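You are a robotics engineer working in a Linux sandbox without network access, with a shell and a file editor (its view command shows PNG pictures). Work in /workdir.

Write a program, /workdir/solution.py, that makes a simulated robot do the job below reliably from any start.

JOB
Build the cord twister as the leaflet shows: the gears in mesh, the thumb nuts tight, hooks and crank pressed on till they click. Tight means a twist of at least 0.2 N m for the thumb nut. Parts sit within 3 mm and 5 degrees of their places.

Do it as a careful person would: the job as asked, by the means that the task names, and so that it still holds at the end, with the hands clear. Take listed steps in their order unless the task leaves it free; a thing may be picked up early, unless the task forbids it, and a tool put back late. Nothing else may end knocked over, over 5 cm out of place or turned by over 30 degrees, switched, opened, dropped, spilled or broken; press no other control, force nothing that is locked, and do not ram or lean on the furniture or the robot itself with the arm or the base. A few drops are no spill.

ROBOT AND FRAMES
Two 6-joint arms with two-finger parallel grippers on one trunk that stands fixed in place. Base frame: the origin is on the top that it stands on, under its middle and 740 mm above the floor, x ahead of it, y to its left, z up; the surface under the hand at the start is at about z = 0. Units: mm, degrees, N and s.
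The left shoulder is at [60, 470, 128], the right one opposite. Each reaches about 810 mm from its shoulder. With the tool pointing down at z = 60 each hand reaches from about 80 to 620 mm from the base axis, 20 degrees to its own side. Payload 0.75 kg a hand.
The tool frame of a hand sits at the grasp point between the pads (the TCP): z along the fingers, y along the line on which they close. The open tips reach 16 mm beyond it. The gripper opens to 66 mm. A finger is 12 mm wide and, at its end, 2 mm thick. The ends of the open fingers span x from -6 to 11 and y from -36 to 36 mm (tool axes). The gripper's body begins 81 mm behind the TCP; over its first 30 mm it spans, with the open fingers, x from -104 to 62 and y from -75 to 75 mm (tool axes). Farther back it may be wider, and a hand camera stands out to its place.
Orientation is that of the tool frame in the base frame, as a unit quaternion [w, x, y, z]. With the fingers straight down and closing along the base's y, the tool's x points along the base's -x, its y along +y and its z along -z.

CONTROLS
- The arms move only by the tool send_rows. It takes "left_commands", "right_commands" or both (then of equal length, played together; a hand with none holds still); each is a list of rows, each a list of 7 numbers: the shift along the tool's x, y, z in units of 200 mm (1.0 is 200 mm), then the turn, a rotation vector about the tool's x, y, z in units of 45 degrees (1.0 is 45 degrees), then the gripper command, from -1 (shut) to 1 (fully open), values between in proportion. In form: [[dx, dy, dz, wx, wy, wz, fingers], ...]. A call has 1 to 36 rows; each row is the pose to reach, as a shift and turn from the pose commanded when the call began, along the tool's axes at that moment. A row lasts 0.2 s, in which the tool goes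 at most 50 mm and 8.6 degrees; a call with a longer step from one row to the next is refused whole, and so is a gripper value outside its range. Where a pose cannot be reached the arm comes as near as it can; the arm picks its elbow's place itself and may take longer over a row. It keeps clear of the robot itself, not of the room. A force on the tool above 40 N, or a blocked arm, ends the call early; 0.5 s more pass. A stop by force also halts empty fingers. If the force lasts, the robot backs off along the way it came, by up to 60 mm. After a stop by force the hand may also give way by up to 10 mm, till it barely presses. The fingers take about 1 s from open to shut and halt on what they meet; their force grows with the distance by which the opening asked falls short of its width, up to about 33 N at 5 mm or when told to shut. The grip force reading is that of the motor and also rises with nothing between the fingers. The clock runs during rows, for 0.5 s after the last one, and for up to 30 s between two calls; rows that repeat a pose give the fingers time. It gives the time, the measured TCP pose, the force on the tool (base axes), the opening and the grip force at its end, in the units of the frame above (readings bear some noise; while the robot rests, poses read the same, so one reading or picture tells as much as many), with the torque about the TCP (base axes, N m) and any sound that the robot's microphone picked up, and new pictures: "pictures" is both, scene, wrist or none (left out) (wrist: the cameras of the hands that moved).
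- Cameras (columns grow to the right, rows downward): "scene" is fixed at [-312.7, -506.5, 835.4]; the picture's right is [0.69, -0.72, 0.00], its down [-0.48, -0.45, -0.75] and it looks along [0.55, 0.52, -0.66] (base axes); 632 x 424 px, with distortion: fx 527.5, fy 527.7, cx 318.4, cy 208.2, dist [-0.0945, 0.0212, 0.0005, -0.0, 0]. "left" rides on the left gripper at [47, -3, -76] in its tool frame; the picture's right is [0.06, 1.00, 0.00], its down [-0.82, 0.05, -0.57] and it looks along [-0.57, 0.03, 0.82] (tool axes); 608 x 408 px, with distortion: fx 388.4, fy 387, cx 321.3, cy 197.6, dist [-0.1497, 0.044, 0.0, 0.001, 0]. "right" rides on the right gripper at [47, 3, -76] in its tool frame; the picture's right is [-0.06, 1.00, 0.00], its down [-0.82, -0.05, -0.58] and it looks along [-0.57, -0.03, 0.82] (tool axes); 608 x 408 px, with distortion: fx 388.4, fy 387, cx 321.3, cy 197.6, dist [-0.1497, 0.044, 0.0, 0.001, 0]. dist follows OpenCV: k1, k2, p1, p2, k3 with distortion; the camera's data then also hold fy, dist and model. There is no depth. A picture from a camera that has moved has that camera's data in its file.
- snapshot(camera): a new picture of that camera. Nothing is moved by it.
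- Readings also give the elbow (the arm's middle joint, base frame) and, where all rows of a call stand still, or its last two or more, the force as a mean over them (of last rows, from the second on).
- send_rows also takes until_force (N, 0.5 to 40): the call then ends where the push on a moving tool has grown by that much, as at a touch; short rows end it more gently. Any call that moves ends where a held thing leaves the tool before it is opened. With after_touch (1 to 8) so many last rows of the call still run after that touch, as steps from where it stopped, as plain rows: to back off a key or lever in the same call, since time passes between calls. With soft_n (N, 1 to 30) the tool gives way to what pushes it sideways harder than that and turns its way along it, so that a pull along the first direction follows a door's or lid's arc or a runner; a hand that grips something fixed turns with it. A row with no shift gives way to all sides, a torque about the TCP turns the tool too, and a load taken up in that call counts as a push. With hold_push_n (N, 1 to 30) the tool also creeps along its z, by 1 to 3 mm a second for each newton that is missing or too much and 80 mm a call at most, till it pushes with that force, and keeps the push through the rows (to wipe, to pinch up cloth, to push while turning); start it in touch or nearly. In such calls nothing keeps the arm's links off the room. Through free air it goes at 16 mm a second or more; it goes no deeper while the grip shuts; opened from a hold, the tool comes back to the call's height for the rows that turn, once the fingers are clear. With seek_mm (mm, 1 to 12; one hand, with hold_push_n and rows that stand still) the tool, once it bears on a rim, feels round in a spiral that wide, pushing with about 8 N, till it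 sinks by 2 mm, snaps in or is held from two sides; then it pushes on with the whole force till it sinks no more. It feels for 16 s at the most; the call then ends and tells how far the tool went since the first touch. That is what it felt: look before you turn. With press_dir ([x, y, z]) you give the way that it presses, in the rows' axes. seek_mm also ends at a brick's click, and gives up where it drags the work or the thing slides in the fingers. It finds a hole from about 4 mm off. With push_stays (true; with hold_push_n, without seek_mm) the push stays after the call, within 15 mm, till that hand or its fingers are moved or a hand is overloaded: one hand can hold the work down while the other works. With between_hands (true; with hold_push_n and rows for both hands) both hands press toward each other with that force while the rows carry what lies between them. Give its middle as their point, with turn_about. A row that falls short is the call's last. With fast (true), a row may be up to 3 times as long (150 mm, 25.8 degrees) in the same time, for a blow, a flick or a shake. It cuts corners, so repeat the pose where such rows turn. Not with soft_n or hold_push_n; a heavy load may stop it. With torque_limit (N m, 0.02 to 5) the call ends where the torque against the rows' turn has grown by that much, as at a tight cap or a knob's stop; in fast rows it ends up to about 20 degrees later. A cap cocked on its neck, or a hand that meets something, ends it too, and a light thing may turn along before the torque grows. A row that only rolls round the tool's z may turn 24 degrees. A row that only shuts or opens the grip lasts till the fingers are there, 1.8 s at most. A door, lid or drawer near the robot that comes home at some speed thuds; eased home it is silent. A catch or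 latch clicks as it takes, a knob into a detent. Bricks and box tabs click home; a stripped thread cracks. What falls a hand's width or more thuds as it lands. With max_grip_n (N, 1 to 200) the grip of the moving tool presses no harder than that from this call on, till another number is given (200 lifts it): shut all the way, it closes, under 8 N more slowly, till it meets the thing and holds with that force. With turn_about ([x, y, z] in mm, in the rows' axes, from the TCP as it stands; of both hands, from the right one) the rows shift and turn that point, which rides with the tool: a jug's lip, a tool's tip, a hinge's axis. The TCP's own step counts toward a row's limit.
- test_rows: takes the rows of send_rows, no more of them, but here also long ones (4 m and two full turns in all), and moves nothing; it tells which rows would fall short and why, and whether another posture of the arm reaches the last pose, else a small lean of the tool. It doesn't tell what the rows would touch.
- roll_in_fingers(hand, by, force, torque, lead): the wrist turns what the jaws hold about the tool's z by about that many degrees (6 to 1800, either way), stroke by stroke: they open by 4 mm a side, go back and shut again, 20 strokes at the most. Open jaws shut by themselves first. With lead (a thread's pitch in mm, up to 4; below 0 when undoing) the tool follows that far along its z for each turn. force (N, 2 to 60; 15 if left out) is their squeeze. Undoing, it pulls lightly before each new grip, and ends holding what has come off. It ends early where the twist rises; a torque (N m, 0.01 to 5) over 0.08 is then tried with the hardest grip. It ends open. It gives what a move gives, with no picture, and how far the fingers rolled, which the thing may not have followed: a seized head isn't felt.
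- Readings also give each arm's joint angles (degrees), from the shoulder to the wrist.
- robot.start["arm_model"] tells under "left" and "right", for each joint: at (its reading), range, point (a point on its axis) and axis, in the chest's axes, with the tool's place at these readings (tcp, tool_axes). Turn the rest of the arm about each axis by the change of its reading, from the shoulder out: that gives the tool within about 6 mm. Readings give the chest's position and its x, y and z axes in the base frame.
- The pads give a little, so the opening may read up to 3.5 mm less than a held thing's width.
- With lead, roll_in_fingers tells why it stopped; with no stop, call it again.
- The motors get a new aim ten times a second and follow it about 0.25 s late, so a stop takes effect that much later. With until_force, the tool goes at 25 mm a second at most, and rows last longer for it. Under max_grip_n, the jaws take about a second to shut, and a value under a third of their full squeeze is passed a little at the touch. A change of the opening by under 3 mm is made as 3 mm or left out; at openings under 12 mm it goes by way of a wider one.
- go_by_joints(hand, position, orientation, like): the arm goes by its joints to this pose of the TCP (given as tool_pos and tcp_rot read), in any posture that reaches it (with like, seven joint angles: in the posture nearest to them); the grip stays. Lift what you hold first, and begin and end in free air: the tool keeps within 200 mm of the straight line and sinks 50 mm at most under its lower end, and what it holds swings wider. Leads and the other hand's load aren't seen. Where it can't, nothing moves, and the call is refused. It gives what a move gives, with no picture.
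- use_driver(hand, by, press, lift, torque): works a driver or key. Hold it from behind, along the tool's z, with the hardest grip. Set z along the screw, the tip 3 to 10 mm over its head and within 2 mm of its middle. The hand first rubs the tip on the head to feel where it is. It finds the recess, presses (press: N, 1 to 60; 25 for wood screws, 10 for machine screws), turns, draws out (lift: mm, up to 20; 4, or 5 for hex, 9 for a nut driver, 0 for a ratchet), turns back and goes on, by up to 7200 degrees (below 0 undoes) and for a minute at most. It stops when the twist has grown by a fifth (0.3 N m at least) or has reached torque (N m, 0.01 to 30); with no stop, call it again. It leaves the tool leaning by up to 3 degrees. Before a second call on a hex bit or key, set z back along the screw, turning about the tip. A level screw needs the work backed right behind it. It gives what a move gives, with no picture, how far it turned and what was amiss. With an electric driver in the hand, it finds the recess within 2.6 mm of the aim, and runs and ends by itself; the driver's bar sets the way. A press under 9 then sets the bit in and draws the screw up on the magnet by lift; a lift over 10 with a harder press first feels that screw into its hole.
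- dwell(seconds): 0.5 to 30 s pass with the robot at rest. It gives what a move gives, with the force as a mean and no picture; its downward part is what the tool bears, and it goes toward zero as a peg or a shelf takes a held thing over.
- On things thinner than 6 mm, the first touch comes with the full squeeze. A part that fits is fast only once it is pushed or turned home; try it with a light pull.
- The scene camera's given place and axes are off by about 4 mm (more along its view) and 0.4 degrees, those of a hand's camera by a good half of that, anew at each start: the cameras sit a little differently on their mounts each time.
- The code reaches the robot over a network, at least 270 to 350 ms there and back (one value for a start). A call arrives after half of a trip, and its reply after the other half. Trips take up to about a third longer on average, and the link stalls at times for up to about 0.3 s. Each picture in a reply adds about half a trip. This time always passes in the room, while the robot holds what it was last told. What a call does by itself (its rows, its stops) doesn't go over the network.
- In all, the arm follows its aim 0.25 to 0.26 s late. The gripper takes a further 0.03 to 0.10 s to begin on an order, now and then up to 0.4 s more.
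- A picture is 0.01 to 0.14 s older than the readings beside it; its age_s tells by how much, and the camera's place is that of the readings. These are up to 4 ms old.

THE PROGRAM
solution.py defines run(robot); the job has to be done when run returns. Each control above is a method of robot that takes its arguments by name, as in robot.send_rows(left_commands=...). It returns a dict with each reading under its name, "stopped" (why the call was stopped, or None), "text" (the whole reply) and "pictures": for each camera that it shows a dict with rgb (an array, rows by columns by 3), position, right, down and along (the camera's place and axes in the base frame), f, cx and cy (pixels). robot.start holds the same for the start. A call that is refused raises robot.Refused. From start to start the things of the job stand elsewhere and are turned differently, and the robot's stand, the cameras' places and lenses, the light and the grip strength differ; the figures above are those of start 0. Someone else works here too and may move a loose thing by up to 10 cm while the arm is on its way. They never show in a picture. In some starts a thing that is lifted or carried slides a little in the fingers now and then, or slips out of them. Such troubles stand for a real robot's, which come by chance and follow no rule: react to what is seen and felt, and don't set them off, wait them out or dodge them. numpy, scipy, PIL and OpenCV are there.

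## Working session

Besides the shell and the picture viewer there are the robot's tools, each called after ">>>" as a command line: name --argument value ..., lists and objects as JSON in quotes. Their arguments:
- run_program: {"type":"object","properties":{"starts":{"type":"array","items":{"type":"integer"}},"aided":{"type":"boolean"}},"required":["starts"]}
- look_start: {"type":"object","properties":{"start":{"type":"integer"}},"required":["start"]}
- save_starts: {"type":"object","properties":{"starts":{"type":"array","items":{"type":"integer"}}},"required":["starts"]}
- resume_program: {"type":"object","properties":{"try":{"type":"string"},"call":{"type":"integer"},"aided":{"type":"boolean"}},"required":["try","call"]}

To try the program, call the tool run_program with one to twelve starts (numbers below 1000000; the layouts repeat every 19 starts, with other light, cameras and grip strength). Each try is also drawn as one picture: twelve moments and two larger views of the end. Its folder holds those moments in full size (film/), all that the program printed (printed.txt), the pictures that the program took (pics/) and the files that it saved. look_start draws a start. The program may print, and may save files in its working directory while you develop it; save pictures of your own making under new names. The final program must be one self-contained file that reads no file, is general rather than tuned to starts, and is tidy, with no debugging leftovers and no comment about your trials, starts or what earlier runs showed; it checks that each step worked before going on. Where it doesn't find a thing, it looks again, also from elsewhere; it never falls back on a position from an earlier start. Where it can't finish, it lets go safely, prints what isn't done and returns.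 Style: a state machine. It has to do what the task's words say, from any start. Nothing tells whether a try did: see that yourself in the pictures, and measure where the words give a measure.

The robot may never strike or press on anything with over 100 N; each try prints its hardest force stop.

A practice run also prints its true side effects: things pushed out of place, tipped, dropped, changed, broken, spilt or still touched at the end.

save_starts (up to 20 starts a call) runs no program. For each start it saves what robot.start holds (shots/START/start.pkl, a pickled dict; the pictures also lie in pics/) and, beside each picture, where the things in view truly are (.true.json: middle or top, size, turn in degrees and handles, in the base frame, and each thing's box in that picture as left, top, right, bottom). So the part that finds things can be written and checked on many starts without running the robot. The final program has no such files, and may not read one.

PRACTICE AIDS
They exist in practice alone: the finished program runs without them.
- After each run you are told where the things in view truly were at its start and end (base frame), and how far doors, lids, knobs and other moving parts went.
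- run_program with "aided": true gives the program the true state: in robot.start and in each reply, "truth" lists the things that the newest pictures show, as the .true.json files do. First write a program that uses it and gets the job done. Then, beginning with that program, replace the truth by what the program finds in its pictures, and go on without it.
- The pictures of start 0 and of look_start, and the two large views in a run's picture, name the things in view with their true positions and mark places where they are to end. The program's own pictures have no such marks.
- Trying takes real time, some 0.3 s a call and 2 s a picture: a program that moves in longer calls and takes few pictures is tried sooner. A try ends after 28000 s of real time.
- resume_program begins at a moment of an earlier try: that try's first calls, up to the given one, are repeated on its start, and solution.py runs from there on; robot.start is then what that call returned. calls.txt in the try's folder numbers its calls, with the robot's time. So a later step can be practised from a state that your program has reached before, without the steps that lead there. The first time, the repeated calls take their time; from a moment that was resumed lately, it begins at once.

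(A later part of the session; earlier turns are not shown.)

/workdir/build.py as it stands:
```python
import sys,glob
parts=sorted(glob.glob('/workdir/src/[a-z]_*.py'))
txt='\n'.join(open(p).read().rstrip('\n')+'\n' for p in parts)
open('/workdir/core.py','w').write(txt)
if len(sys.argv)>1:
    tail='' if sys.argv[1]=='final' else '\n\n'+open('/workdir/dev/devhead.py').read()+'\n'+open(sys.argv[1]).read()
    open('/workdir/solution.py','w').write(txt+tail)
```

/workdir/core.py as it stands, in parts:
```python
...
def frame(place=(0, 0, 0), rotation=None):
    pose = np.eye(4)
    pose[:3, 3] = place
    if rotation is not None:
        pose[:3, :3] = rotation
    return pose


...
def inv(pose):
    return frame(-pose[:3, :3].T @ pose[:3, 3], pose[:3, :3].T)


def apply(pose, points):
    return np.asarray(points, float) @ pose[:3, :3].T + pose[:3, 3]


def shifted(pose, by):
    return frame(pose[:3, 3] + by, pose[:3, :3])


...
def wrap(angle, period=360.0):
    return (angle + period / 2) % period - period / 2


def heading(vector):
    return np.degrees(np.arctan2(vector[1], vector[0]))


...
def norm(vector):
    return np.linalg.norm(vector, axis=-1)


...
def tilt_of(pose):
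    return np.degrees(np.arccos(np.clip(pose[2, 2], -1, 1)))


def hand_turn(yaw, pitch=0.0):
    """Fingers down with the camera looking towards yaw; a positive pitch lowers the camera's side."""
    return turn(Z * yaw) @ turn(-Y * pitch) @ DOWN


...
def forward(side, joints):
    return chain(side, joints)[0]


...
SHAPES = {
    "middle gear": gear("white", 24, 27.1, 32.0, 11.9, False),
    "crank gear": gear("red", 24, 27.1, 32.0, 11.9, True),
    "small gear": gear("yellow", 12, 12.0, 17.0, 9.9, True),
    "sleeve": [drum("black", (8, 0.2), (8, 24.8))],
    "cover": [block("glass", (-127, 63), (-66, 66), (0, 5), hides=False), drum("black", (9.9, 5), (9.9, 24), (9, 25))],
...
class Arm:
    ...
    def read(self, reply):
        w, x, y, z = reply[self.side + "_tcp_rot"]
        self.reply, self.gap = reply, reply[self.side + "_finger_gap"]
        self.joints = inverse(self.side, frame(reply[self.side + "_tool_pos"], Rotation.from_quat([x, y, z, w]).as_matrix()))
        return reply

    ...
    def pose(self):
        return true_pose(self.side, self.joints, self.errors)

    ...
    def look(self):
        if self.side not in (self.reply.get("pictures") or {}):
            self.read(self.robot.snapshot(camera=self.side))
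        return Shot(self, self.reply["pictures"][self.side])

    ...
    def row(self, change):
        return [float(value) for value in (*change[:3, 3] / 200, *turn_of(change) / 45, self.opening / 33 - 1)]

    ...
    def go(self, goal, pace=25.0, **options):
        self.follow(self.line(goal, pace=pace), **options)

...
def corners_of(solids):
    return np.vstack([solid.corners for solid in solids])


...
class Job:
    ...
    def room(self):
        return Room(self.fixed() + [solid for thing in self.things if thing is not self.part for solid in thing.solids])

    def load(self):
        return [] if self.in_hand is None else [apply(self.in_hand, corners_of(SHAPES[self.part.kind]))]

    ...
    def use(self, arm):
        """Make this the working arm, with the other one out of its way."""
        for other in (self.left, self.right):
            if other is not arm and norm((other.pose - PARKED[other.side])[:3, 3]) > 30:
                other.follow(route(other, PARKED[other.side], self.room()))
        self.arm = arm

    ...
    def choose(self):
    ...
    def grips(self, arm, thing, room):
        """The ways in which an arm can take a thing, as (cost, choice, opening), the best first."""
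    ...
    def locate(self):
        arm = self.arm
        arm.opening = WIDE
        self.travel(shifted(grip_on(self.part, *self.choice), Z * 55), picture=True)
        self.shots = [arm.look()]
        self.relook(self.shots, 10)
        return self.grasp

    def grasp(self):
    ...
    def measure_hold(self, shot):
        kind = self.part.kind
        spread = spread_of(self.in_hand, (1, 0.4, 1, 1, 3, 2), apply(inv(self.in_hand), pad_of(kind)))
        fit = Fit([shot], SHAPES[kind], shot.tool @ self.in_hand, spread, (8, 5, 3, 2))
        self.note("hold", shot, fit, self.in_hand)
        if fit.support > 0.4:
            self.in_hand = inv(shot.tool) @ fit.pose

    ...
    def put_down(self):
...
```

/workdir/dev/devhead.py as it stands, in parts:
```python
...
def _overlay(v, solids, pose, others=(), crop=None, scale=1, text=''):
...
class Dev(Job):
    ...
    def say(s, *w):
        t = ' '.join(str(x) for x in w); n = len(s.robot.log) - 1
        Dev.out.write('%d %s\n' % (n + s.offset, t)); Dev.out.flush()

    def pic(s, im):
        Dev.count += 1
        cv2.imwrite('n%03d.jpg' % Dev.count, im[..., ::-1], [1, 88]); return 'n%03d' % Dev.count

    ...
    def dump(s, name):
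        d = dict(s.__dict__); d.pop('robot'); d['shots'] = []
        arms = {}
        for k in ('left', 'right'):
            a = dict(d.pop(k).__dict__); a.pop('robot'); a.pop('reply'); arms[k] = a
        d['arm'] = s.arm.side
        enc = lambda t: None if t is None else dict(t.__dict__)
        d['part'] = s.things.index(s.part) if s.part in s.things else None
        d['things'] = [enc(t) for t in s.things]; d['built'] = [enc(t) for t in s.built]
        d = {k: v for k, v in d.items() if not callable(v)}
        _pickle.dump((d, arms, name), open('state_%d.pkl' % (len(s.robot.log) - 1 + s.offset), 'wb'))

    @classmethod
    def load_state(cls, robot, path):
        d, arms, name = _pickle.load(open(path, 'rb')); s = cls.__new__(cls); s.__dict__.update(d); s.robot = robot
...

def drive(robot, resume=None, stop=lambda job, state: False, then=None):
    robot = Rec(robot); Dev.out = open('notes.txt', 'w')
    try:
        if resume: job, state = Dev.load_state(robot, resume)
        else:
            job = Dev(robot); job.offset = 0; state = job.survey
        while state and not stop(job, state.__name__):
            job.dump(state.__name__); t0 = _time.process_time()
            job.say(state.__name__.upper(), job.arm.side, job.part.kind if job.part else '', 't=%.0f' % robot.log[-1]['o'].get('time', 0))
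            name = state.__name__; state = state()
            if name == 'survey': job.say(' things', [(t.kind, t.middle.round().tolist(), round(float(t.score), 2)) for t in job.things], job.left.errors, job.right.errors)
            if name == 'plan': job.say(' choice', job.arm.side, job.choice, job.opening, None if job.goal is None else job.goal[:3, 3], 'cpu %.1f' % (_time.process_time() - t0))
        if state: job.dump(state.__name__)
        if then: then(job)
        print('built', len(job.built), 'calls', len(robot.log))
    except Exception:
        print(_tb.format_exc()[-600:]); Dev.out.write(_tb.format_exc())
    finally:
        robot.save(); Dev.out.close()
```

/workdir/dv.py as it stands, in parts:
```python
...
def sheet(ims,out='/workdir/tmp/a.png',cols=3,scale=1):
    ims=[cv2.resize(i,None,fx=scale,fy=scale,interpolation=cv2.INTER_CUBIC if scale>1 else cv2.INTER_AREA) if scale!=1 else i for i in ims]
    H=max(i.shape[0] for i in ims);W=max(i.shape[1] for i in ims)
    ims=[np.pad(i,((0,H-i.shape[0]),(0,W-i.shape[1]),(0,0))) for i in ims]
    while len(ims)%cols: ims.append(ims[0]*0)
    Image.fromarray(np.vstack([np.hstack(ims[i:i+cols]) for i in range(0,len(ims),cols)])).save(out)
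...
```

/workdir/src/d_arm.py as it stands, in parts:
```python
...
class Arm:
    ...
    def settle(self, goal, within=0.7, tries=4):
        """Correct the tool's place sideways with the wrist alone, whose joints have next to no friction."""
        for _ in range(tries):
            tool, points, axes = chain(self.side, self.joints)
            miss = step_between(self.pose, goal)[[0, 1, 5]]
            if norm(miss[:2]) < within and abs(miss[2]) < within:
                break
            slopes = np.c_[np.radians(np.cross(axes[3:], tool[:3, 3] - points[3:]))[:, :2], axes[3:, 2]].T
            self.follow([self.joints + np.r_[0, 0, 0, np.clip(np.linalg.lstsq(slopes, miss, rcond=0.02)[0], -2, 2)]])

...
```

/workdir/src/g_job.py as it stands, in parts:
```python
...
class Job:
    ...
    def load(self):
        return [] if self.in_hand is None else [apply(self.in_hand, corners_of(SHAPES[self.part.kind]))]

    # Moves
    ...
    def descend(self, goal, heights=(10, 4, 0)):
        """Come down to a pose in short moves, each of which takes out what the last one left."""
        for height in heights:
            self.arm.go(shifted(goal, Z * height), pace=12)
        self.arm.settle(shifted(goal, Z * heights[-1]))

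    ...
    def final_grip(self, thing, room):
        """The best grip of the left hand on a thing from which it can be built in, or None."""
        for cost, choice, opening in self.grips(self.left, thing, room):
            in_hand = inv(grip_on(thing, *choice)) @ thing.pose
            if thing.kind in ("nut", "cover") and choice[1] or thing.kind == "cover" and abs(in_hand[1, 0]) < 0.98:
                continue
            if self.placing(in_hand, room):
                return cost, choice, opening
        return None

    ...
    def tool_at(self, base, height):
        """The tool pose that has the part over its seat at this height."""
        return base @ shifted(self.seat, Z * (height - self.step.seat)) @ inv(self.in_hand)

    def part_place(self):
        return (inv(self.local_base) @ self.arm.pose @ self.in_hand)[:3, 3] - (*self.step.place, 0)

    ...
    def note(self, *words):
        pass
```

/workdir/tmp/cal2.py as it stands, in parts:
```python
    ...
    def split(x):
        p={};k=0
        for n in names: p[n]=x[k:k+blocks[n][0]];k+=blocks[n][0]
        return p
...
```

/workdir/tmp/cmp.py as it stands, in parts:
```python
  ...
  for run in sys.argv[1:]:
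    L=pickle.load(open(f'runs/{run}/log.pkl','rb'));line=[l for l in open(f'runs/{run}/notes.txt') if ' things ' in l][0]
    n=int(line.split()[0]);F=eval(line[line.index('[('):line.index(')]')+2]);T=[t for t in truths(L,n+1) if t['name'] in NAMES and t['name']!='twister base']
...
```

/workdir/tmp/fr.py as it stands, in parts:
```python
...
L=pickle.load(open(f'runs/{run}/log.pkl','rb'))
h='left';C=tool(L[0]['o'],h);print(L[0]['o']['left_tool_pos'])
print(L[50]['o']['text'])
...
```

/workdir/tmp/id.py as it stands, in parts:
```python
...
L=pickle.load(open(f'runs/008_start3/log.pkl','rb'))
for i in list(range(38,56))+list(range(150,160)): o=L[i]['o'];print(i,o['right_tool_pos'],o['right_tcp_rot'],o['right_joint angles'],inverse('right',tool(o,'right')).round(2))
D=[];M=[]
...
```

View /workdir/tmp/a.png

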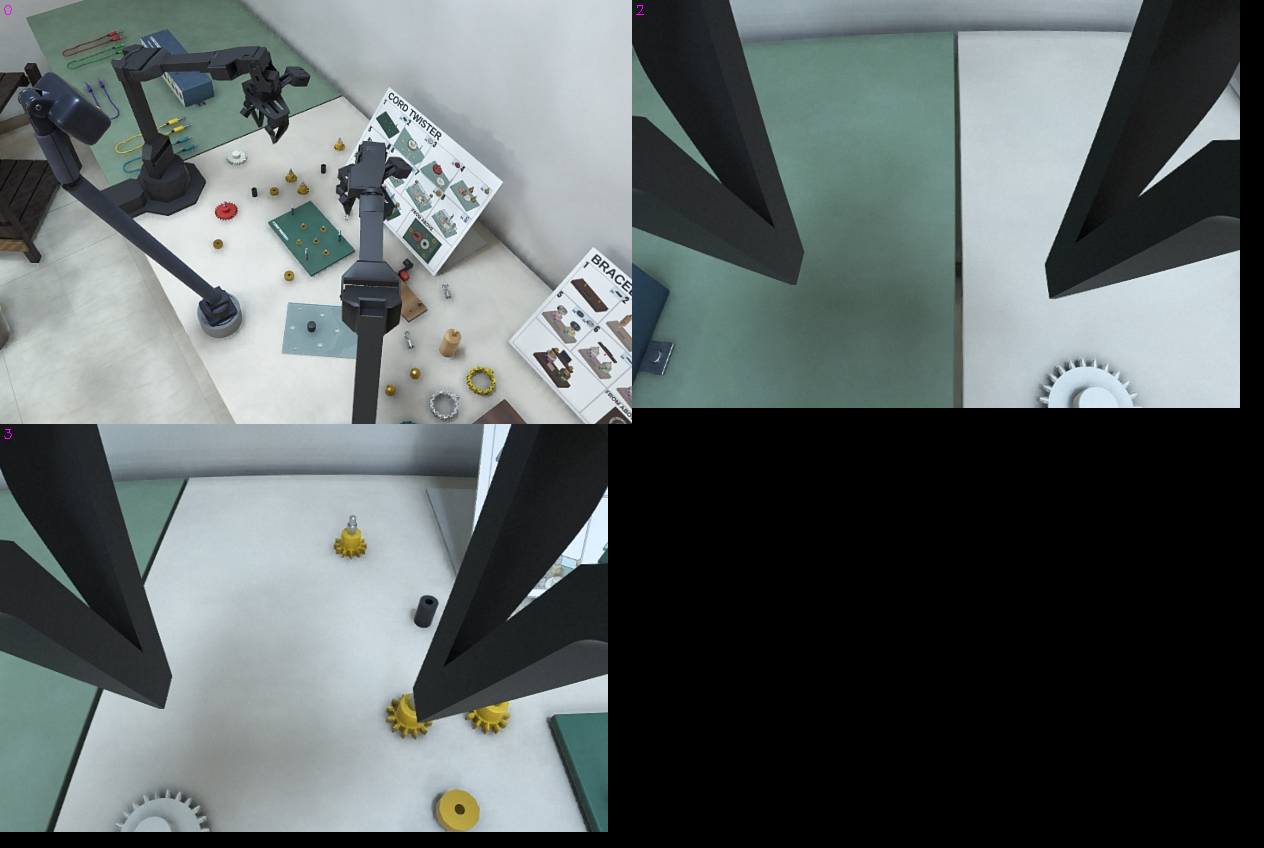

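```bash
cd /workdir && python3 - <<'EOF'
p='dev/devhead.py';s=open(p).read()
s=s.replace("""        _pickle.dump((d, arms, name), open('state_%d.pkl' % (len(s.robot.log) - 1 + s.offset), 'wb'))
""","""        _pickle.dump((d, arms, name), open('state_%d.pkl' % (len(s.robot.log) - 1 + s.offset), 'wb'))
        o = [e['o'] for e in s.robot.log if 'left_tool_pos' in e['o']][-1]
        print(len(s.robot.log) - 1 + s.offset, o['time'], *o['left_tool_pos'], *o['right_tool_pos'], file=open('sigs.txt', 'a'))
""")
s=s.replace("""        if resume: job, state = Dev.load_state(robot, resume)
""","""        if robot.start['time'] > 0: job, state = Dev.load_state(robot, _find_state(robot.start)); state = getattr(job, resume) if resume else state
""")
s=s.replace("def drive(","""def _find_state(o):
    import glob
    sig = np.r_[o['time'], o['left_tool_pos'], o['right_tool_pos']]; best = []
    for f in sorted(glob.glob('/workdir/runs/*/sigs.txt')):
        for l in open(f):
            v = np.array(l.split(), float); best.append((norm((v[1:] - sig) * np.r_[0.02, np.ones(6)]), f.replace('sigs.txt', 'state_%d.pkl' % v[0])))
    d, f = min(best); print('resume', f[14:], round(d, 2)); return f


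def drive(""")
open(p,'w').write(s)
import glob,pickle,os
for r in glob.glob('runs/008*')+glob.glob('runs/014*'):
    L=pickle.load(open(r+'/log.pkl','rb'))
    with open(r+'/sigs.txt','w') as f:
        for st in glob.glob(r+'/state_*.pkl'):
            n=int(st.split('_')[-1][:-4]);o=L[n]['o'];print(n,o['time'],*o['left_tool_pos'],*o['right_tool_pos'],file=f)
EOF
cat > dev/e4.py <<'EOF'
def then(job):
    job.choose(); part = job.part; room = job.room(); arm = job.arm
    G = job.grips(job.left, part, room); job.say([(round(g[0], 1), g[1]) for g in G[:12]], part.pose[:3, 3], heading(part.pose[:, 0]))
    o = job.robot.test_rows(left_commands=[arm.row(inv(forward('left', arm.joints)) @ frame((130, 366, 40), hand_turn(-45, -15)))]); job.say({k: v for k, v in o.items()})
    job.use(job.right); arm = job.right
    axis = heading(part.pose[:, 0])
    for off, pitch in ((0, 0), (90, 0), (0, 30)):
        yaw = min([axis + off, axis + off + 180], key=lambda y: abs(wrap(y - 60)))
        job.choice, job.opening, job.goal = (yaw, pitch, 0), 34, part.pose.copy()
        job.say('try', off, pitch); job.locate(); job.grasp()
        for k in range(2):
            arm.go(shifted(arm.pose, Z * 20), picture=True); job.measure_hold(arm.look()); job.say('tilt', tilt_of(arm.pose @ job.in_hand), [(t['centre'], t['tilt'], t['yaw']) for t in arm.reply['truth'] if t['name'] == 'cover plate'])
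            arm.read(job.robot.dwell(seconds=8))
        job.put_down()
def run(robot):
    drive(robot, stop=lambda job, state: True, then=then)
EOF
python3 build.py dev/e4.py
```

```text
(no output)
```

>>> resume_program --try "008_start3" --call 227 --aided true

```text
start 3: the program ran to its end; ended at 664 s after 50 calls; force stops 0; side effects: none; picture: runs/015_start3/film.png
truly, at the start (base frame, mm): twister base middle [272.0, 140.0, 29.0], turned -85.0 degrees; middle gear middle [222.0, 508.0, 11.0], turned -104.0 degrees; crank gear middle [211.0, 410.0, 21.0], turned 64.0 degrees; small gear middle [461.0, 243.0, 21.0], turned 106.0 degrees; spacer sleeve middle [454.0, 6.0, 13.0], turned -75.0 degrees; small gear middle [409.0, 539.0, 21.0], turned -161.0 degrees; spacer sleeve middle [282.0, 404.0, 13.0], turned -16.0 degrees; small gear middle [449.0, 306.0, 21.0], turned 15.0 degrees; spacer sleeve middle [396.0, 320.0, 13.0], turned 67.0 degrees; cover plate middle [194.0, -160.0, 13.0], turned 61.0 degrees; thumb nut middle [286.0, 354.0, 7.0], turned -171.0 degrees; cord hook middle [410.0, -144.0, 6.0], turned 2.0 degrees; thumb nut middle [387.0, 255.0, 7.0], turned 79.0 degrees; cord hook middle [428.0, 66.0, 8.0], turned -159.0 degrees; cord hook middle [452.0, 149.0, 8.0], turned 34.0 degrees; hand crank middle [490.0, -182.0, 9.0], turned -104.0 degrees
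truly, at the end (base frame, mm): twister base middle [272.0, 140.0, 29.0], turned -85.0 degrees; middle gear middle [274.0, 116.0, 24.0], turned -174.0 degrees; crank gear middle [269.0, 176.0, 34.0], turned 27.0 degrees; small gear middle [311.0, 142.0, 34.0], turned 140.0 degrees; spacer sleeve middle [226.0, 77.0, 24.0], turned -100.0 degrees; small gear middle [233.0, 134.0, 34.0], turned 110.0 degrees; spacer sleeve middle [264.0, 228.0, 24.0], turned -80.0 degrees; small gear middle [279.0, 70.0, 34.0], turned 49.0 degrees; spacer sleeve middle [329.0, 87.0, 24.0], turned 4.0 degrees; cover plate middle [193.0, -159.0, 13.0], turned 60.0 degrees; thumb nut middle [286.0, 354.0, 7.0], turned -171.0 degrees; cord hook middle [410.0, -144.0, 6.0], turned 2.0 degrees; thumb nut middle [387.0, 255.0, 7.0], turned 79.0 degrees; cord hook middle [428.0, 66.0, 8.0], turned -159.0 degrees; thumb nut middle [122.0, 27.0, 7.0], turned -167.0 degrees; cord hook middle [452.0, 149.0, 8.0], turned 34.0 degrees
resume 008_start3/state_227.pkl 0.39
built 8 calls 51
```

```bash
cd /workdir; cat $(ls -d runs/* | tail -1)/notes.txt | cut -c1-700
```

```text
227 [(np.float64(1.3), [285, 15, 0.0]), (np.float64(1.3), [300, 15, 0.0]), (np.float64(1.3), [270, 15, 0.0]), (np.float64(1.3), [315, 15, 0.0]), (np.float64(1.3), [255, 15, 0.0]), (np.float64(1.5), [240, 15, 0.0]), (np.float64(1.5), [330, 15, 0.0]), (np.float64(1.6), [60, -15, 0.0]), (np.float64(1.6), [150, -15, 0.0]), (np.float64(1.7), [75, -15, 0.0]), (np.float64(1.7), [135, -15, 0.0]), (np.float64(2.4), [90, -15, 0.0])] [ 209.87 -130.48   -0.08] 60.180166031487346
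228 {'stopped': None, 'text': 'every row is in reach', 'every row is in reach': '', 'truth': [{'name': 'twister base', 'centre': [272.0, 140.0, 29.0], 'size': [210.0, 140.0, 57.0], 'yaw': -85.0, 'tilt': 0, 'foot_top_z': [0.0, 58.0]}, {'name': 'middle gear', 'centre': [274.0, 116.0, 24.0], 'size': [64.0, 64.0, 22.0], 'yaw': -174.0, 'tilt': 0, 'foot_top_z': [13.0, 35.0]}, {'name': 'crank gear', 'centre': [269.0, 176.0, 34.0], 'size': [64.0, 64.0, 42.0], 'yaw': 27.0, 'tilt': 0, 'foot_top_z': [13.0, 55.0]}, {'name': 'small gear', 'centre': [311.0, 142.0, 34.0], 'size': [34.0, 34.0, 42.0], 'yaw': 140.0, 'tilt': 0, 'foot_top_z': [13.0, 55.0]}, {'name': 'spacer sleeve', 'centre': [226.0, 77.0, 24.0
229 try 0 0
230  relook cover 0.98 [ 193.8  -157.93   10.65] moved [-0.03  0.22 -1.81] tilt 0.2 n001
232  relook cover 0.99 [ 193.74 -158.13   10.78] moved [-0.06 -0.2   0.13] tilt 0.3 n002
235  gripped 18.9
236  hold 1.00 n96 [-1.25 -0.16 -0.95 -0.02 -0.38  0.18] sd [0.06 0.06 0.07 0.11 0.13 0.21] gap 18.9 n003
237  hold 1.00 n96 [-0.   -0.02 -0.   -0.01 -0.    0.  ] sd [0.06 0.06 0.07 0.11 0.14 0.21] gap 18.9 n004
237 tilt 0.2594401465733868 [([196.0, -161.0, 72.0], 0, 60.0)]
239  hold 0.99 n94 [-0.01 -0.01  0.01 -0.02 -0.11 -0.03] sd [0.06 0.06 0.08 0.12 0.14 0.23] gap 18.9 n005
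239 tilt 0.4381267416946563 [([196.0, -160.0, 93.0], 0, 60.0)]
241  hold 1.00 n95 [-0.02  0.02  0.02  0.03 -0.11  0.04] sd [0.06 0.06 0.07 0.12 0.14 0.22] gap 18.9 n006
245 try 90 0
246  relook cover 0.99 [ 194.47 -159.04   10.78] moved [ 0.4  -1.15 -1.69] tilt 0.4 n007
248  relook cover 0.99 [ 194.55 -159.19   10.87] moved [ 0.08 -0.15  0.1 ] tilt 0.4 n008
251  gripped 18.9
252  hold 1.00 n76 [ 0.08 -0.18 -0.83  0.09 -0.1   0.05] sd [0.07 0.13 0.19 0.14 0.21 0.36] gap 18.9 n009
253  hold 0.99 n76 [ 0.01  0.   -0.02  0.02  0.02  0.01] sd [0.07 0.12 0.19 0.16 0.21 0.34] gap 18.9 n010
253 tilt 0.6418505675219485 [([195.0, -161.0, 71.0], 1, 60.0)]
255  hold 1.00 n76 [ 0.02 -0.   -0.02 -0.02  0.01 -0.01] sd [0.07 0.12 0.19 0.14 0.21 0.37] gap 18.9 n011
255 tilt 0.6678992238400383 [([195.0, -160.0, 92.0], 1, 60.0)]
257  hold 1.00 n76 [ 0.   -0.01  0.   -0.04 -0.03  0.01] sd [0.07 0.12 0.19 0.14 0.21 0.37] gap 18.9 n012
261 try 0 30
262  relook cover 0.99 [ 193.75 -157.     11.99] moved [-0.18  1.96 -0.48] tilt 0.1 n013
264  relook cover 0.91 [ 193.77 -156.98   11.84] moved [ 0.02  0.02 -0.15] tilt 0.3 n014
267  gripped 18.9
268  hold 0.72 n67 [-0.26 -0.09 -1.64  0.28  0.76 -0.61] sd [0.11 0.08 0.06 0.09 0.25 0.26] gap 18.9 n015
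269  hold 0.72 n67 [ 0.01 -0.01 -0.04  0.04 -0.06  0.04] sd [0.12 0.09 0.06 0.09 0.25 0.27] gap 18.9 n016
269 tilt 0.765727696557412 [([193.0, -161.0, 70.0], 0, 60.0)]
271  hold 0.72 n67 [-0.02 -0.01  0.02  0.   -0.05 -0.02] sd [0.12 0.09 0.06 0.09 0.25 0.26] gap 18.9 n017
271 tilt 0.9574319273885784 [([196.0, -162.0, 91.0], 0, 60.0)]
273  hold 0.73 n68 [ 0.02  0.01  0.   -0.   -0.11 -0.03] sd [0.11 0.09 0.06 0.09 0.24 0.26] gap 18.9 n018
```

```bash
cd /workdir && cat > tmp/n.py <<'EOF'
from dv import *
run=sys.argv[1];run=sorted(glob.glob('runs/*'))[-1][5:] if run=='last' else run
ims=[cv2.imread(f'runs/{run}/n{int(i):03d}.jpg')[...,::-1] for i in sys.argv[2:]]
sheet(ims,cols=2 if len(ims)<5 else 3,scale=1 if len(ims)<5 else 0.8)
EOF
python3 tmp/n.py last 1 3 9 15
```

```text
(no output)
```

View /workdir/tmp/a.png

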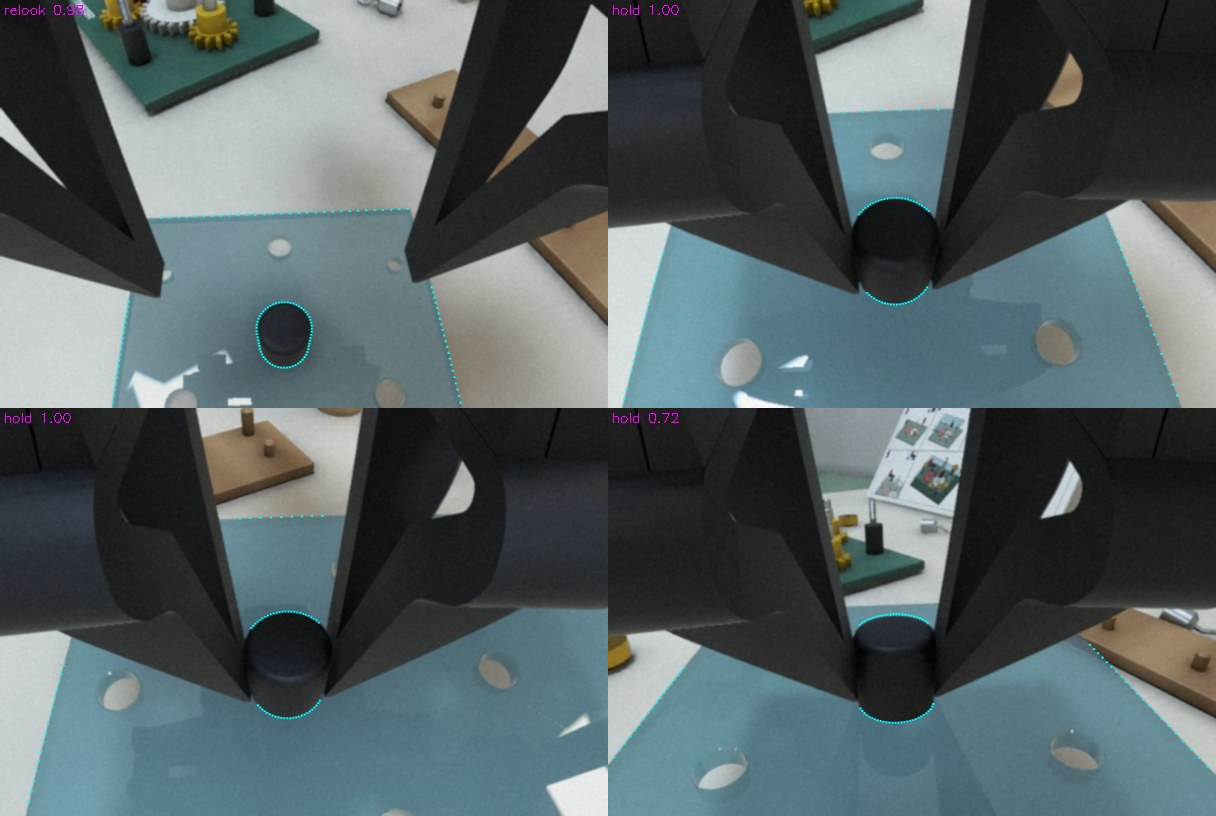

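```bash
cd /workdir && python3 - <<'EOF'
p='src/g_job.py';s=open(p).read()
s=s.replace('''            if thing.kind in ("nut", "cover") and choice[1] or thing.kind == "cover" and abs(in_hand[1, 0]) < 0.98:
''','''            if thing.kind == "nut" and choice[1]:
''')
s=s.replace('''        return [] if self.in_hand is None else [apply(self.in_hand, corners_of(SHAPES[self.part.kind]))]
''','''        if self.in_hand is None:
            return []
        corners = corners_of(SHAPES[self.part.kind])
        if self.part.kind == "cover":
            corners = np.linspace(np.linspace(corners[0], corners[2], 12), np.linspace(corners[4], corners[6], 16)).reshape(-1, 3)
        return [apply(self.in_hand, corners)]
''')
open(p,'w').write(s)
p='src/d_arm.py';s=open(p).read()
s=s.replace("abs(miss[2]) < within:","abs(miss[2]) < within / 2:")
open(p,'w').write(s)
EOF
cat > dev/e4.py <<'EOF'
def tr(job, name): return [(t['centre'], t['tilt'], t['yaw']) for t in job.arm.reply.get('truth', []) if t['name'] == name]
def then(job):
    arm, step = job.arm, job.step
    job.descend(job.tool_at(job.local_base, step.entry + 1.5))
    job.note("over", job.part_place())
    for height in (step.entry - 2, step.entry - 4, step.entry - 6):
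        arm.go(job.tool_at(job.local_base, height), pace=6, picture=True)
        job.note("down", height, job.part_place(), arm.reply['left_ft_force'], tr(job, 'thumb nut'))
    for k in range(3):
        o = arm.read(job.robot.roll_in_fingers(hand='left', by=360 * (1 + k), lead=1.0, torque=0.35)); job.say(o['text'].split('right_tool_pos')[0], o['text'].split('chest axes')[1], o['stopped'])
        arm.read(job.robot.snapshot(camera='left')); job.say(tr(job, 'thumb nut'), job.part_place(), job.pic(_overlay(arm.look(), SHAPES['nut'], arm.pose @ job.in_hand)))
def run(robot):
    drive(robot, stop=lambda job, state: len(job.built) == 9 and state == 'insert', then=then)
EOF
python3 build.py dev/e4.py
```

```text
(no output)
```

>>> resume_program --try "008_start3" --call 227 --aided true

```text
start 3: the program ran to its end; ended at 546 s after 10 calls; force stops 0; side effects: tw cover is still touched; picture: runs/016_start3/film.png
truly, at the start (base frame, mm): twister base middle [272.0, 140.0, 29.0], turned -85.0 degrees; middle gear middle [222.0, 508.0, 11.0], turned -104.0 degrees; crank gear middle [211.0, 410.0, 21.0], turned 64.0 degrees; small gear middle [461.0, 243.0, 21.0], turned 106.0 degrees; spacer sleeve middle [454.0, 6.0, 13.0], turned -75.0 degrees; small gear middle [409.0, 539.0, 21.0], turned -161.0 degrees; spacer sleeve middle [282.0, 404.0, 13.0], turned -16.0 degrees; small gear middle [449.0, 306.0, 21.0], turned 15.0 degrees; spacer sleeve middle [396.0, 320.0, 13.0], turned 67.0 degrees; cover plate middle [194.0, -160.0, 13.0], turned 61.0 degrees; thumb nut middle [286.0, 354.0, 7.0], turned -171.0 degrees; cord hook middle [410.0, -144.0, 6.0], turned 2.0 degrees; thumb nut middle [387.0, 255.0, 7.0], turned 79.0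 degrees; cord hook middle [428.0, 66.0, 8.0], turned -159.0 degrees; cord hook middle [452.0, 149.0, 8.0], turned 34.0 degrees; hand crank middle [490.0, -182.0, 9.0], turned -104.0 degrees
truly, at the end (base frame, mm): twister base middle [272.0, 140.0, 29.0], turned -85.0 degrees; middle gear middle [274.0, 116.0, 24.0], turned -174.0 degrees; crank gear middle [269.0, 176.0, 34.0], turned 27.0 degrees; small gear middle [311.0, 142.0, 34.0], turned 140.0 degrees; spacer sleeve middle [226.0, 77.0, 24.0], turned -100.0 degrees; small gear middle [233.0, 134.0, 34.0], turned 110.0 degrees; spacer sleeve middle [264.0, 228.0, 24.0], turned -80.0 degrees; small gear middle [279.0, 70.0, 34.0], turned 49.0 degrees; spacer sleeve middle [329.0, 87.0, 24.0], turned 4.0 degrees; cover plate middle [197.0, -158.0, 47.0], turned 61.0 degrees; thumb nut middle [286.0, 354.0, 7.0], turned -171.0 degrees; cord hook middle [410.0, -144.0, 6.0], turned 2.0 degrees; thumb nut middle [387.0, 255.0, 7.0], turned 79.0 degrees; cord hook middle [428.0, 66.0, 8.0], turned -159.0 degrees; thumb nut middle [122.0, 27.0, 7.0], turned -167.0 degrees; cord hook middle [452.0, 149.0, 8.0], turned 34.0 degrees
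resume 015_start3/state_227.pkl 0.0
                           ~~~~~~~~~^^
  File "solution.py", line 1116, in load
    corners = np.linspace(np.linspace(corners[0], corners[2], 12), np.linspace(corners[4], corners[6], 16)).reshape(-1, 3)
              ~~~~~~~~~~~^^^^^^^^^^^^^^^^^^^^^^^^^^^^^^^^^^^^^^^^^^^^^^^^^^^^^^^^^^^^^^^^^^^^^^^^^^^^^^^^^^
    delta = np.subtract(stop, start, dtype=type(dt))
ValueError: operands could not be broadcast together with shapes (16,3) (12,3)
```

```bash
cd /workdir; cat $(ls -d runs/* | tail -1)/notes.txt | cut -c1-500
```

```text
227 CHOOSE left  t=529
227 PLAN left cover t=529
227  choice left [285, 15, 0.0] 34 None cpu 0.0
227 LOCATE left cover t=529
228  relook cover 1.00 [ 192.88 -159.02   10.07] moved [-0.95 -0.88 -2.39] tilt 0.3 n001
228 GRASP left cover t=533
230  relook cover 1.00 [ 192.79 -159.02   10.08] moved [-0.09  0.    0.01] tilt 0.4 n002
236  gripped 18.9
237  hold 1.00 n100 [ 0.98  0.12 -0.3  -0.01 -0.01 -0.52] sd [0.05 0.06 0.05 0.12 0.1  0.13] gap 18.9 n003
237 CARRY left cover t=546
Traceback (most recent call last):
  File "solution.py", line 1476, in drive
    name = state.__name__; state = state()
                                   ~~~~~^^
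  File "solution.py", line 1329, in carry
    self.travel(self.tool_at(self.base, step.entry + 22), picture=True)
    ~~~~~~~~~~~^^^^^^^^^^^^^^^^^^^^^^^^^^^^^^^^^^^^^^^^^^^^^^^^^^^^^^^^
  File "solution.py", line 1130, in travel
    self.arm.follow(route(self.arm, goal, self.room(), self.load(), pace), picture)
                                                       ~~~~~~~~~^^
  File "solution.py", line 1116, in load
    corners = np.linspace(np.linspace(corners[0], corners[2], 12), np.linspace(corners[4], corners[6], 16)).reshape(-1, 3)
              ~~~~~~~~~~~^^^^^^^^^^^^^^^^^^^^^^^^^^^^^^^^^^^^^^^^^^^^^^^^^^^^^^^^^^^^^^^^^^^^^^^^^^^^^^^^^^
ValueError: operands could not be broadcast together with shapes (16,3) (12,3) 
```

```bash
cd /workdir && sed -i 's/corners = np.linspace(np.linspace(corners\[0\], corners\[2\], 12), np.linspace(corners\[4\], corners\[6\], 16)).reshape(-1, 3)/corners = np.linspace(*np.linspace(corners[[0, 4]], corners[[2, 6]], 12, axis=1), 16).reshape(-1, 3)/' src/g_job.py && python3 build.py dev/e4.py
```

```text
(no output)
```

>>> resume_program --try "008_start3" --call 227 --aided true

```text
start 3: the program ran to its end; ended at 668 s after 39 calls; force stops 0; side effects: none; picture: runs/017_start3/film.png
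truly, at the start (base frame, mm): twister base middle [272.0, 140.0, 29.0], turned -85.0 degrees; middle gear middle [222.0, 508.0, 11.0], turned -104.0 degrees; crank gear middle [211.0, 410.0, 21.0], turned 64.0 degrees; small gear middle [461.0, 243.0, 21.0], turned 106.0 degrees; spacer sleeve middle [454.0, 6.0, 13.0], turned -75.0 degrees; small gear middle [409.0, 539.0, 21.0], turned -161.0 degrees; spacer sleeve middle [282.0, 404.0, 13.0], turned -16.0 degrees; small gear middle [449.0, 306.0, 21.0], turned 15.0 degrees; spacer sleeve middle [396.0, 320.0, 13.0], turned 67.0 degrees; cover plate middle [194.0, -160.0, 13.0], turned 61.0 degrees; thumb nut middle [286.0, 354.0, 7.0], turned -171.0 degrees; cord hook middle [410.0, -144.0, 6.0], turned 2.0 degrees; thumb nut middle [387.0, 255.0, 7.0], turned 79.0 degrees; cord hook middle [428.0, 66.0, 8.0], turned -159.0 degrees; cord hook middle [452.0, 149.0, 8.0], turned 34.0 degrees; hand crank middle [490.0, -182.0, 9.0], turned -104.0 degrees
truly, at the end (base frame, mm): twister base middle [272.0, 140.0, 29.0], turned -85.0 degrees; middle gear middle [274.0, 116.0, 24.0], turned -174.0 degrees; crank gear middle [268.0, 176.0, 34.0], turned 27.0 degrees; small gear middle [311.0, 142.0, 34.0], turned 140.0 degrees; spacer sleeve middle [226.0, 77.0, 24.0], turned -100.0 degrees; small gear middle [233.0, 134.0, 34.0], turned 110.0 degrees; spacer sleeve middle [264.0, 228.0, 24.0], turned -80.0 degrees; small gear middle [279.0, 70.0, 34.0], turned 49.0 degrees; cover plate middle [272.0, 148.0, 52.0], turned -84.0 degrees; thumb nut middle [264.0, 228.0, 53.0], turned -138.0 degrees; cord hook middle [410.0, -144.0, 6.0], turned 2.0 degrees; thumb nut middle [387.0, 255.0, 7.0], turned 79.0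 degrees; cord hook middle [428.0, 66.0, 8.0], turned -159.0 degrees; thumb nut middle [122.0, 27.0, 7.0], turned -167.0 degrees; cord hook middle [452.0, 149.0, 8.0], turned 34.0 degrees; hand crank middle [490.0, -182.0, 9.0], turned -104.0 degrees
resume 015_start3/state_227.pkl 0.0
Traceback (most recent call last):
  File "solution.py", line 1480, in drive
    if then: then(job)
             ~~~~^^^^^
  File "solution.py", line 1497, in then
    arm.read(job.robot.snapshot(camera='left')); job.say(tr(job, 'thumb nut'), job.part_place(), job.pic(_overlay(arm.look(), SHAPES['nut'], arm.pose @ job.in_hand)))
    ~~~~~~~~^^^^^^^^^^^^^^^^^^^^^^^^^^^^^^^^^^^
  File "solution.py", line 566, in read
    w, x, y, z = reply[self.side + "_tcp_rot"]
                 ~~~~~^^^^^^^^^^^^^^^^^^^^^^^^
KeyError: 'left_tcp_rot'
```

```bash
cd /workdir; cat $(ls -d runs/* | tail -1)/notes.txt | cut -c1-500
```

```text
227 CHOOSE left  t=529
227 PLAN left cover t=529
227  choice left [285, 15, 0.0] 34 None cpu 0.1
227 LOCATE left cover t=529
228  relook cover 1.00 [ 192.75 -158.84    9.92] moved [-1.08 -0.7  -2.54] tilt 0.4 n001
228 GRASP left cover t=533
230  relook cover 1.00 [ 192.78 -158.88   10.12] moved [ 0.03 -0.03  0.2 ] tilt 0.5 n002
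233  gripped 18.9
234  hold 0.99 n99 [-0.87  0.1  -0.93 -0.08 -0.28 -0.22] sd [0.05 0.06 0.05 0.12 0.11 0.13] gap 18.9 n003
234 CARRY left cover t=542
236  hold 1.00 n103 [ 0.49  0.02  1.56 -0.02  4.14  0.14] sd [0.05 0.06 0.05 0.11 0.11 0.12] gap 18.9 n004
236  base 0.14 n23 [ 0.64  0.29 -0.14  0.    0.02  0.14] n005
236 INSERT left cover t=554
239  over [ 0.38  0.34 59.34]
240  down 53.3 [-0.14 -0.07 53.44]
241  down 39.0 [ 0.44 -0.04 40.73]
242  down 35.0 [ 0.22 -0.22 39.73]
244 CHECK left cover t=566
246  base 0.32 n58 [-0.05 -0.07 -0.2   0.   -0.    0.04] n006
246  built middle gear 0.54 n65 [-0.08  0.01 -0.34  0.2  -0.57 -0.08]
246  built crank gear 0.05 n13 [-0.09  0.05 -0.96 -0.16 -0.37  0.  ]
246  built small gear 0.35 n26 [ 0.01 -0.08 -0.3  -0.09 -0.22 -2.24]
246  built small gear 0.16 n18 [ 0.02 -0.04 -0.46  0.11  0.14 -0.01]
246  built small gear 0.13 n13 [-0.03  0.01 -1.12  0.01  0.02  0.03]
246  built cover 0.97 n220 [ 0.26  0.32  3.81 -0.26 -1.48  0.3 ]
246 CHOOSE left  t=576
246 PLAN left nut t=576
246  choice left [330, 0, 0.0] 40 None cpu 0.1
246 LOCATE left nut t=576
247  relook nut 0.87 [288.   353.6    6.09] moved [ 0.34 -0.36 -1.96] tilt 0.1 n007
247 GRASP left nut t=579
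249  relook nut 0.90 [288.25 353.59   6.45] moved [ 0.25 -0.    0.36] tilt 0.2 n008
253  gripped 24.6
254  hold 0.96 n68 [-1.62  0.12 -0.07 -0.05  1.16 -0.07] sd [0.27 0.19 0.29 1.26 1.68 1.78] gap 24.6 n009
254 CARRY left nut t=589
255  hold 0.94 n67 [-0.08  0.01  0.07 -0.01  0.82  0.05] sd [0.27 0.2  0.3  1.24 1.61 1.74] gap 24.6 n010
255  base 0.53 n63 [ 0.23 -0.12 -0.39 -0.03 -0.03 -0.15] n011
261  over [ 0.23  0.37 57.46]
262  down 55.3 [ 0.31 -0.05 56.66] [-1.5, -0.7, 1.6] [([263.0, 229.0, 65.0], 2, 163.0), ([387.0, 255.0, 7.0], 0, 79.0)]
263  down 53.3 [ 0.3   0.24 54.87] [-0.2, -2.0, 2.4] [([263.0, 229.0, 63.0], 2, 163.0), ([387.0, 255.0, 7.0], 0, 79.0)]
264  down 51.3 [ 0.44  0.4  51.76] [-0.2, -1.3, 2.6] [([263.0, 229.0, 60.0], 2, 163.0), ([387.0, 255.0, 7.0], 0, 79.0)]
265 time: 667.7
left_tool_pos: [261.3, 228.0, 70.4]
left_tcp_rot: [0.007, 0.842, 0.539, -0.013]
left_ft_force: [1.3, -0.3, 0.5]
left_mean force: [1.59, -1.29, 0.73]
left_torque: [-0.08, 0.0, -0.02]
left_finger_gap: 65.6
left_grip_force: 0.0
left_joint angles: [49.3, -0.3, 0.0, 122.1, 1.8, 57.7, -66.6]
left_elbow: [98.1, 426.1, 428.0]
 : [[1.0, 0.0, 0.0], [0.0, 1.0, 0.0], [0.0, 0.0, 1.0]]
fingers rolled: 275.0
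strokes: 6 None
Traceback (most recent call last):
  File "solution.py", line 1480, in drive
    if then: then(job)
             ~~~~^^^^^
  File "solution.py", line 1497, in then
    arm.read(job.robot.snapshot(camera='left')); job.say(tr(job, 'thumb nut'), job.part_place(), job.pic(_overlay(arm.look(), SHAPES['nut'], arm.pose @ job.in_hand)))
    ~~~~~~~~^^^^^^^^^^^^^^^^^^^^^^^^^^^^^^^^^^^
  File "solution.py", line 566, in read
    w, x, y, z = reply[self.side + "_tcp_rot"]
                 ~~~~~^^^^^^^^^^^^^^^^^^^^^^^^
KeyError: 'left_tcp_rot'
```

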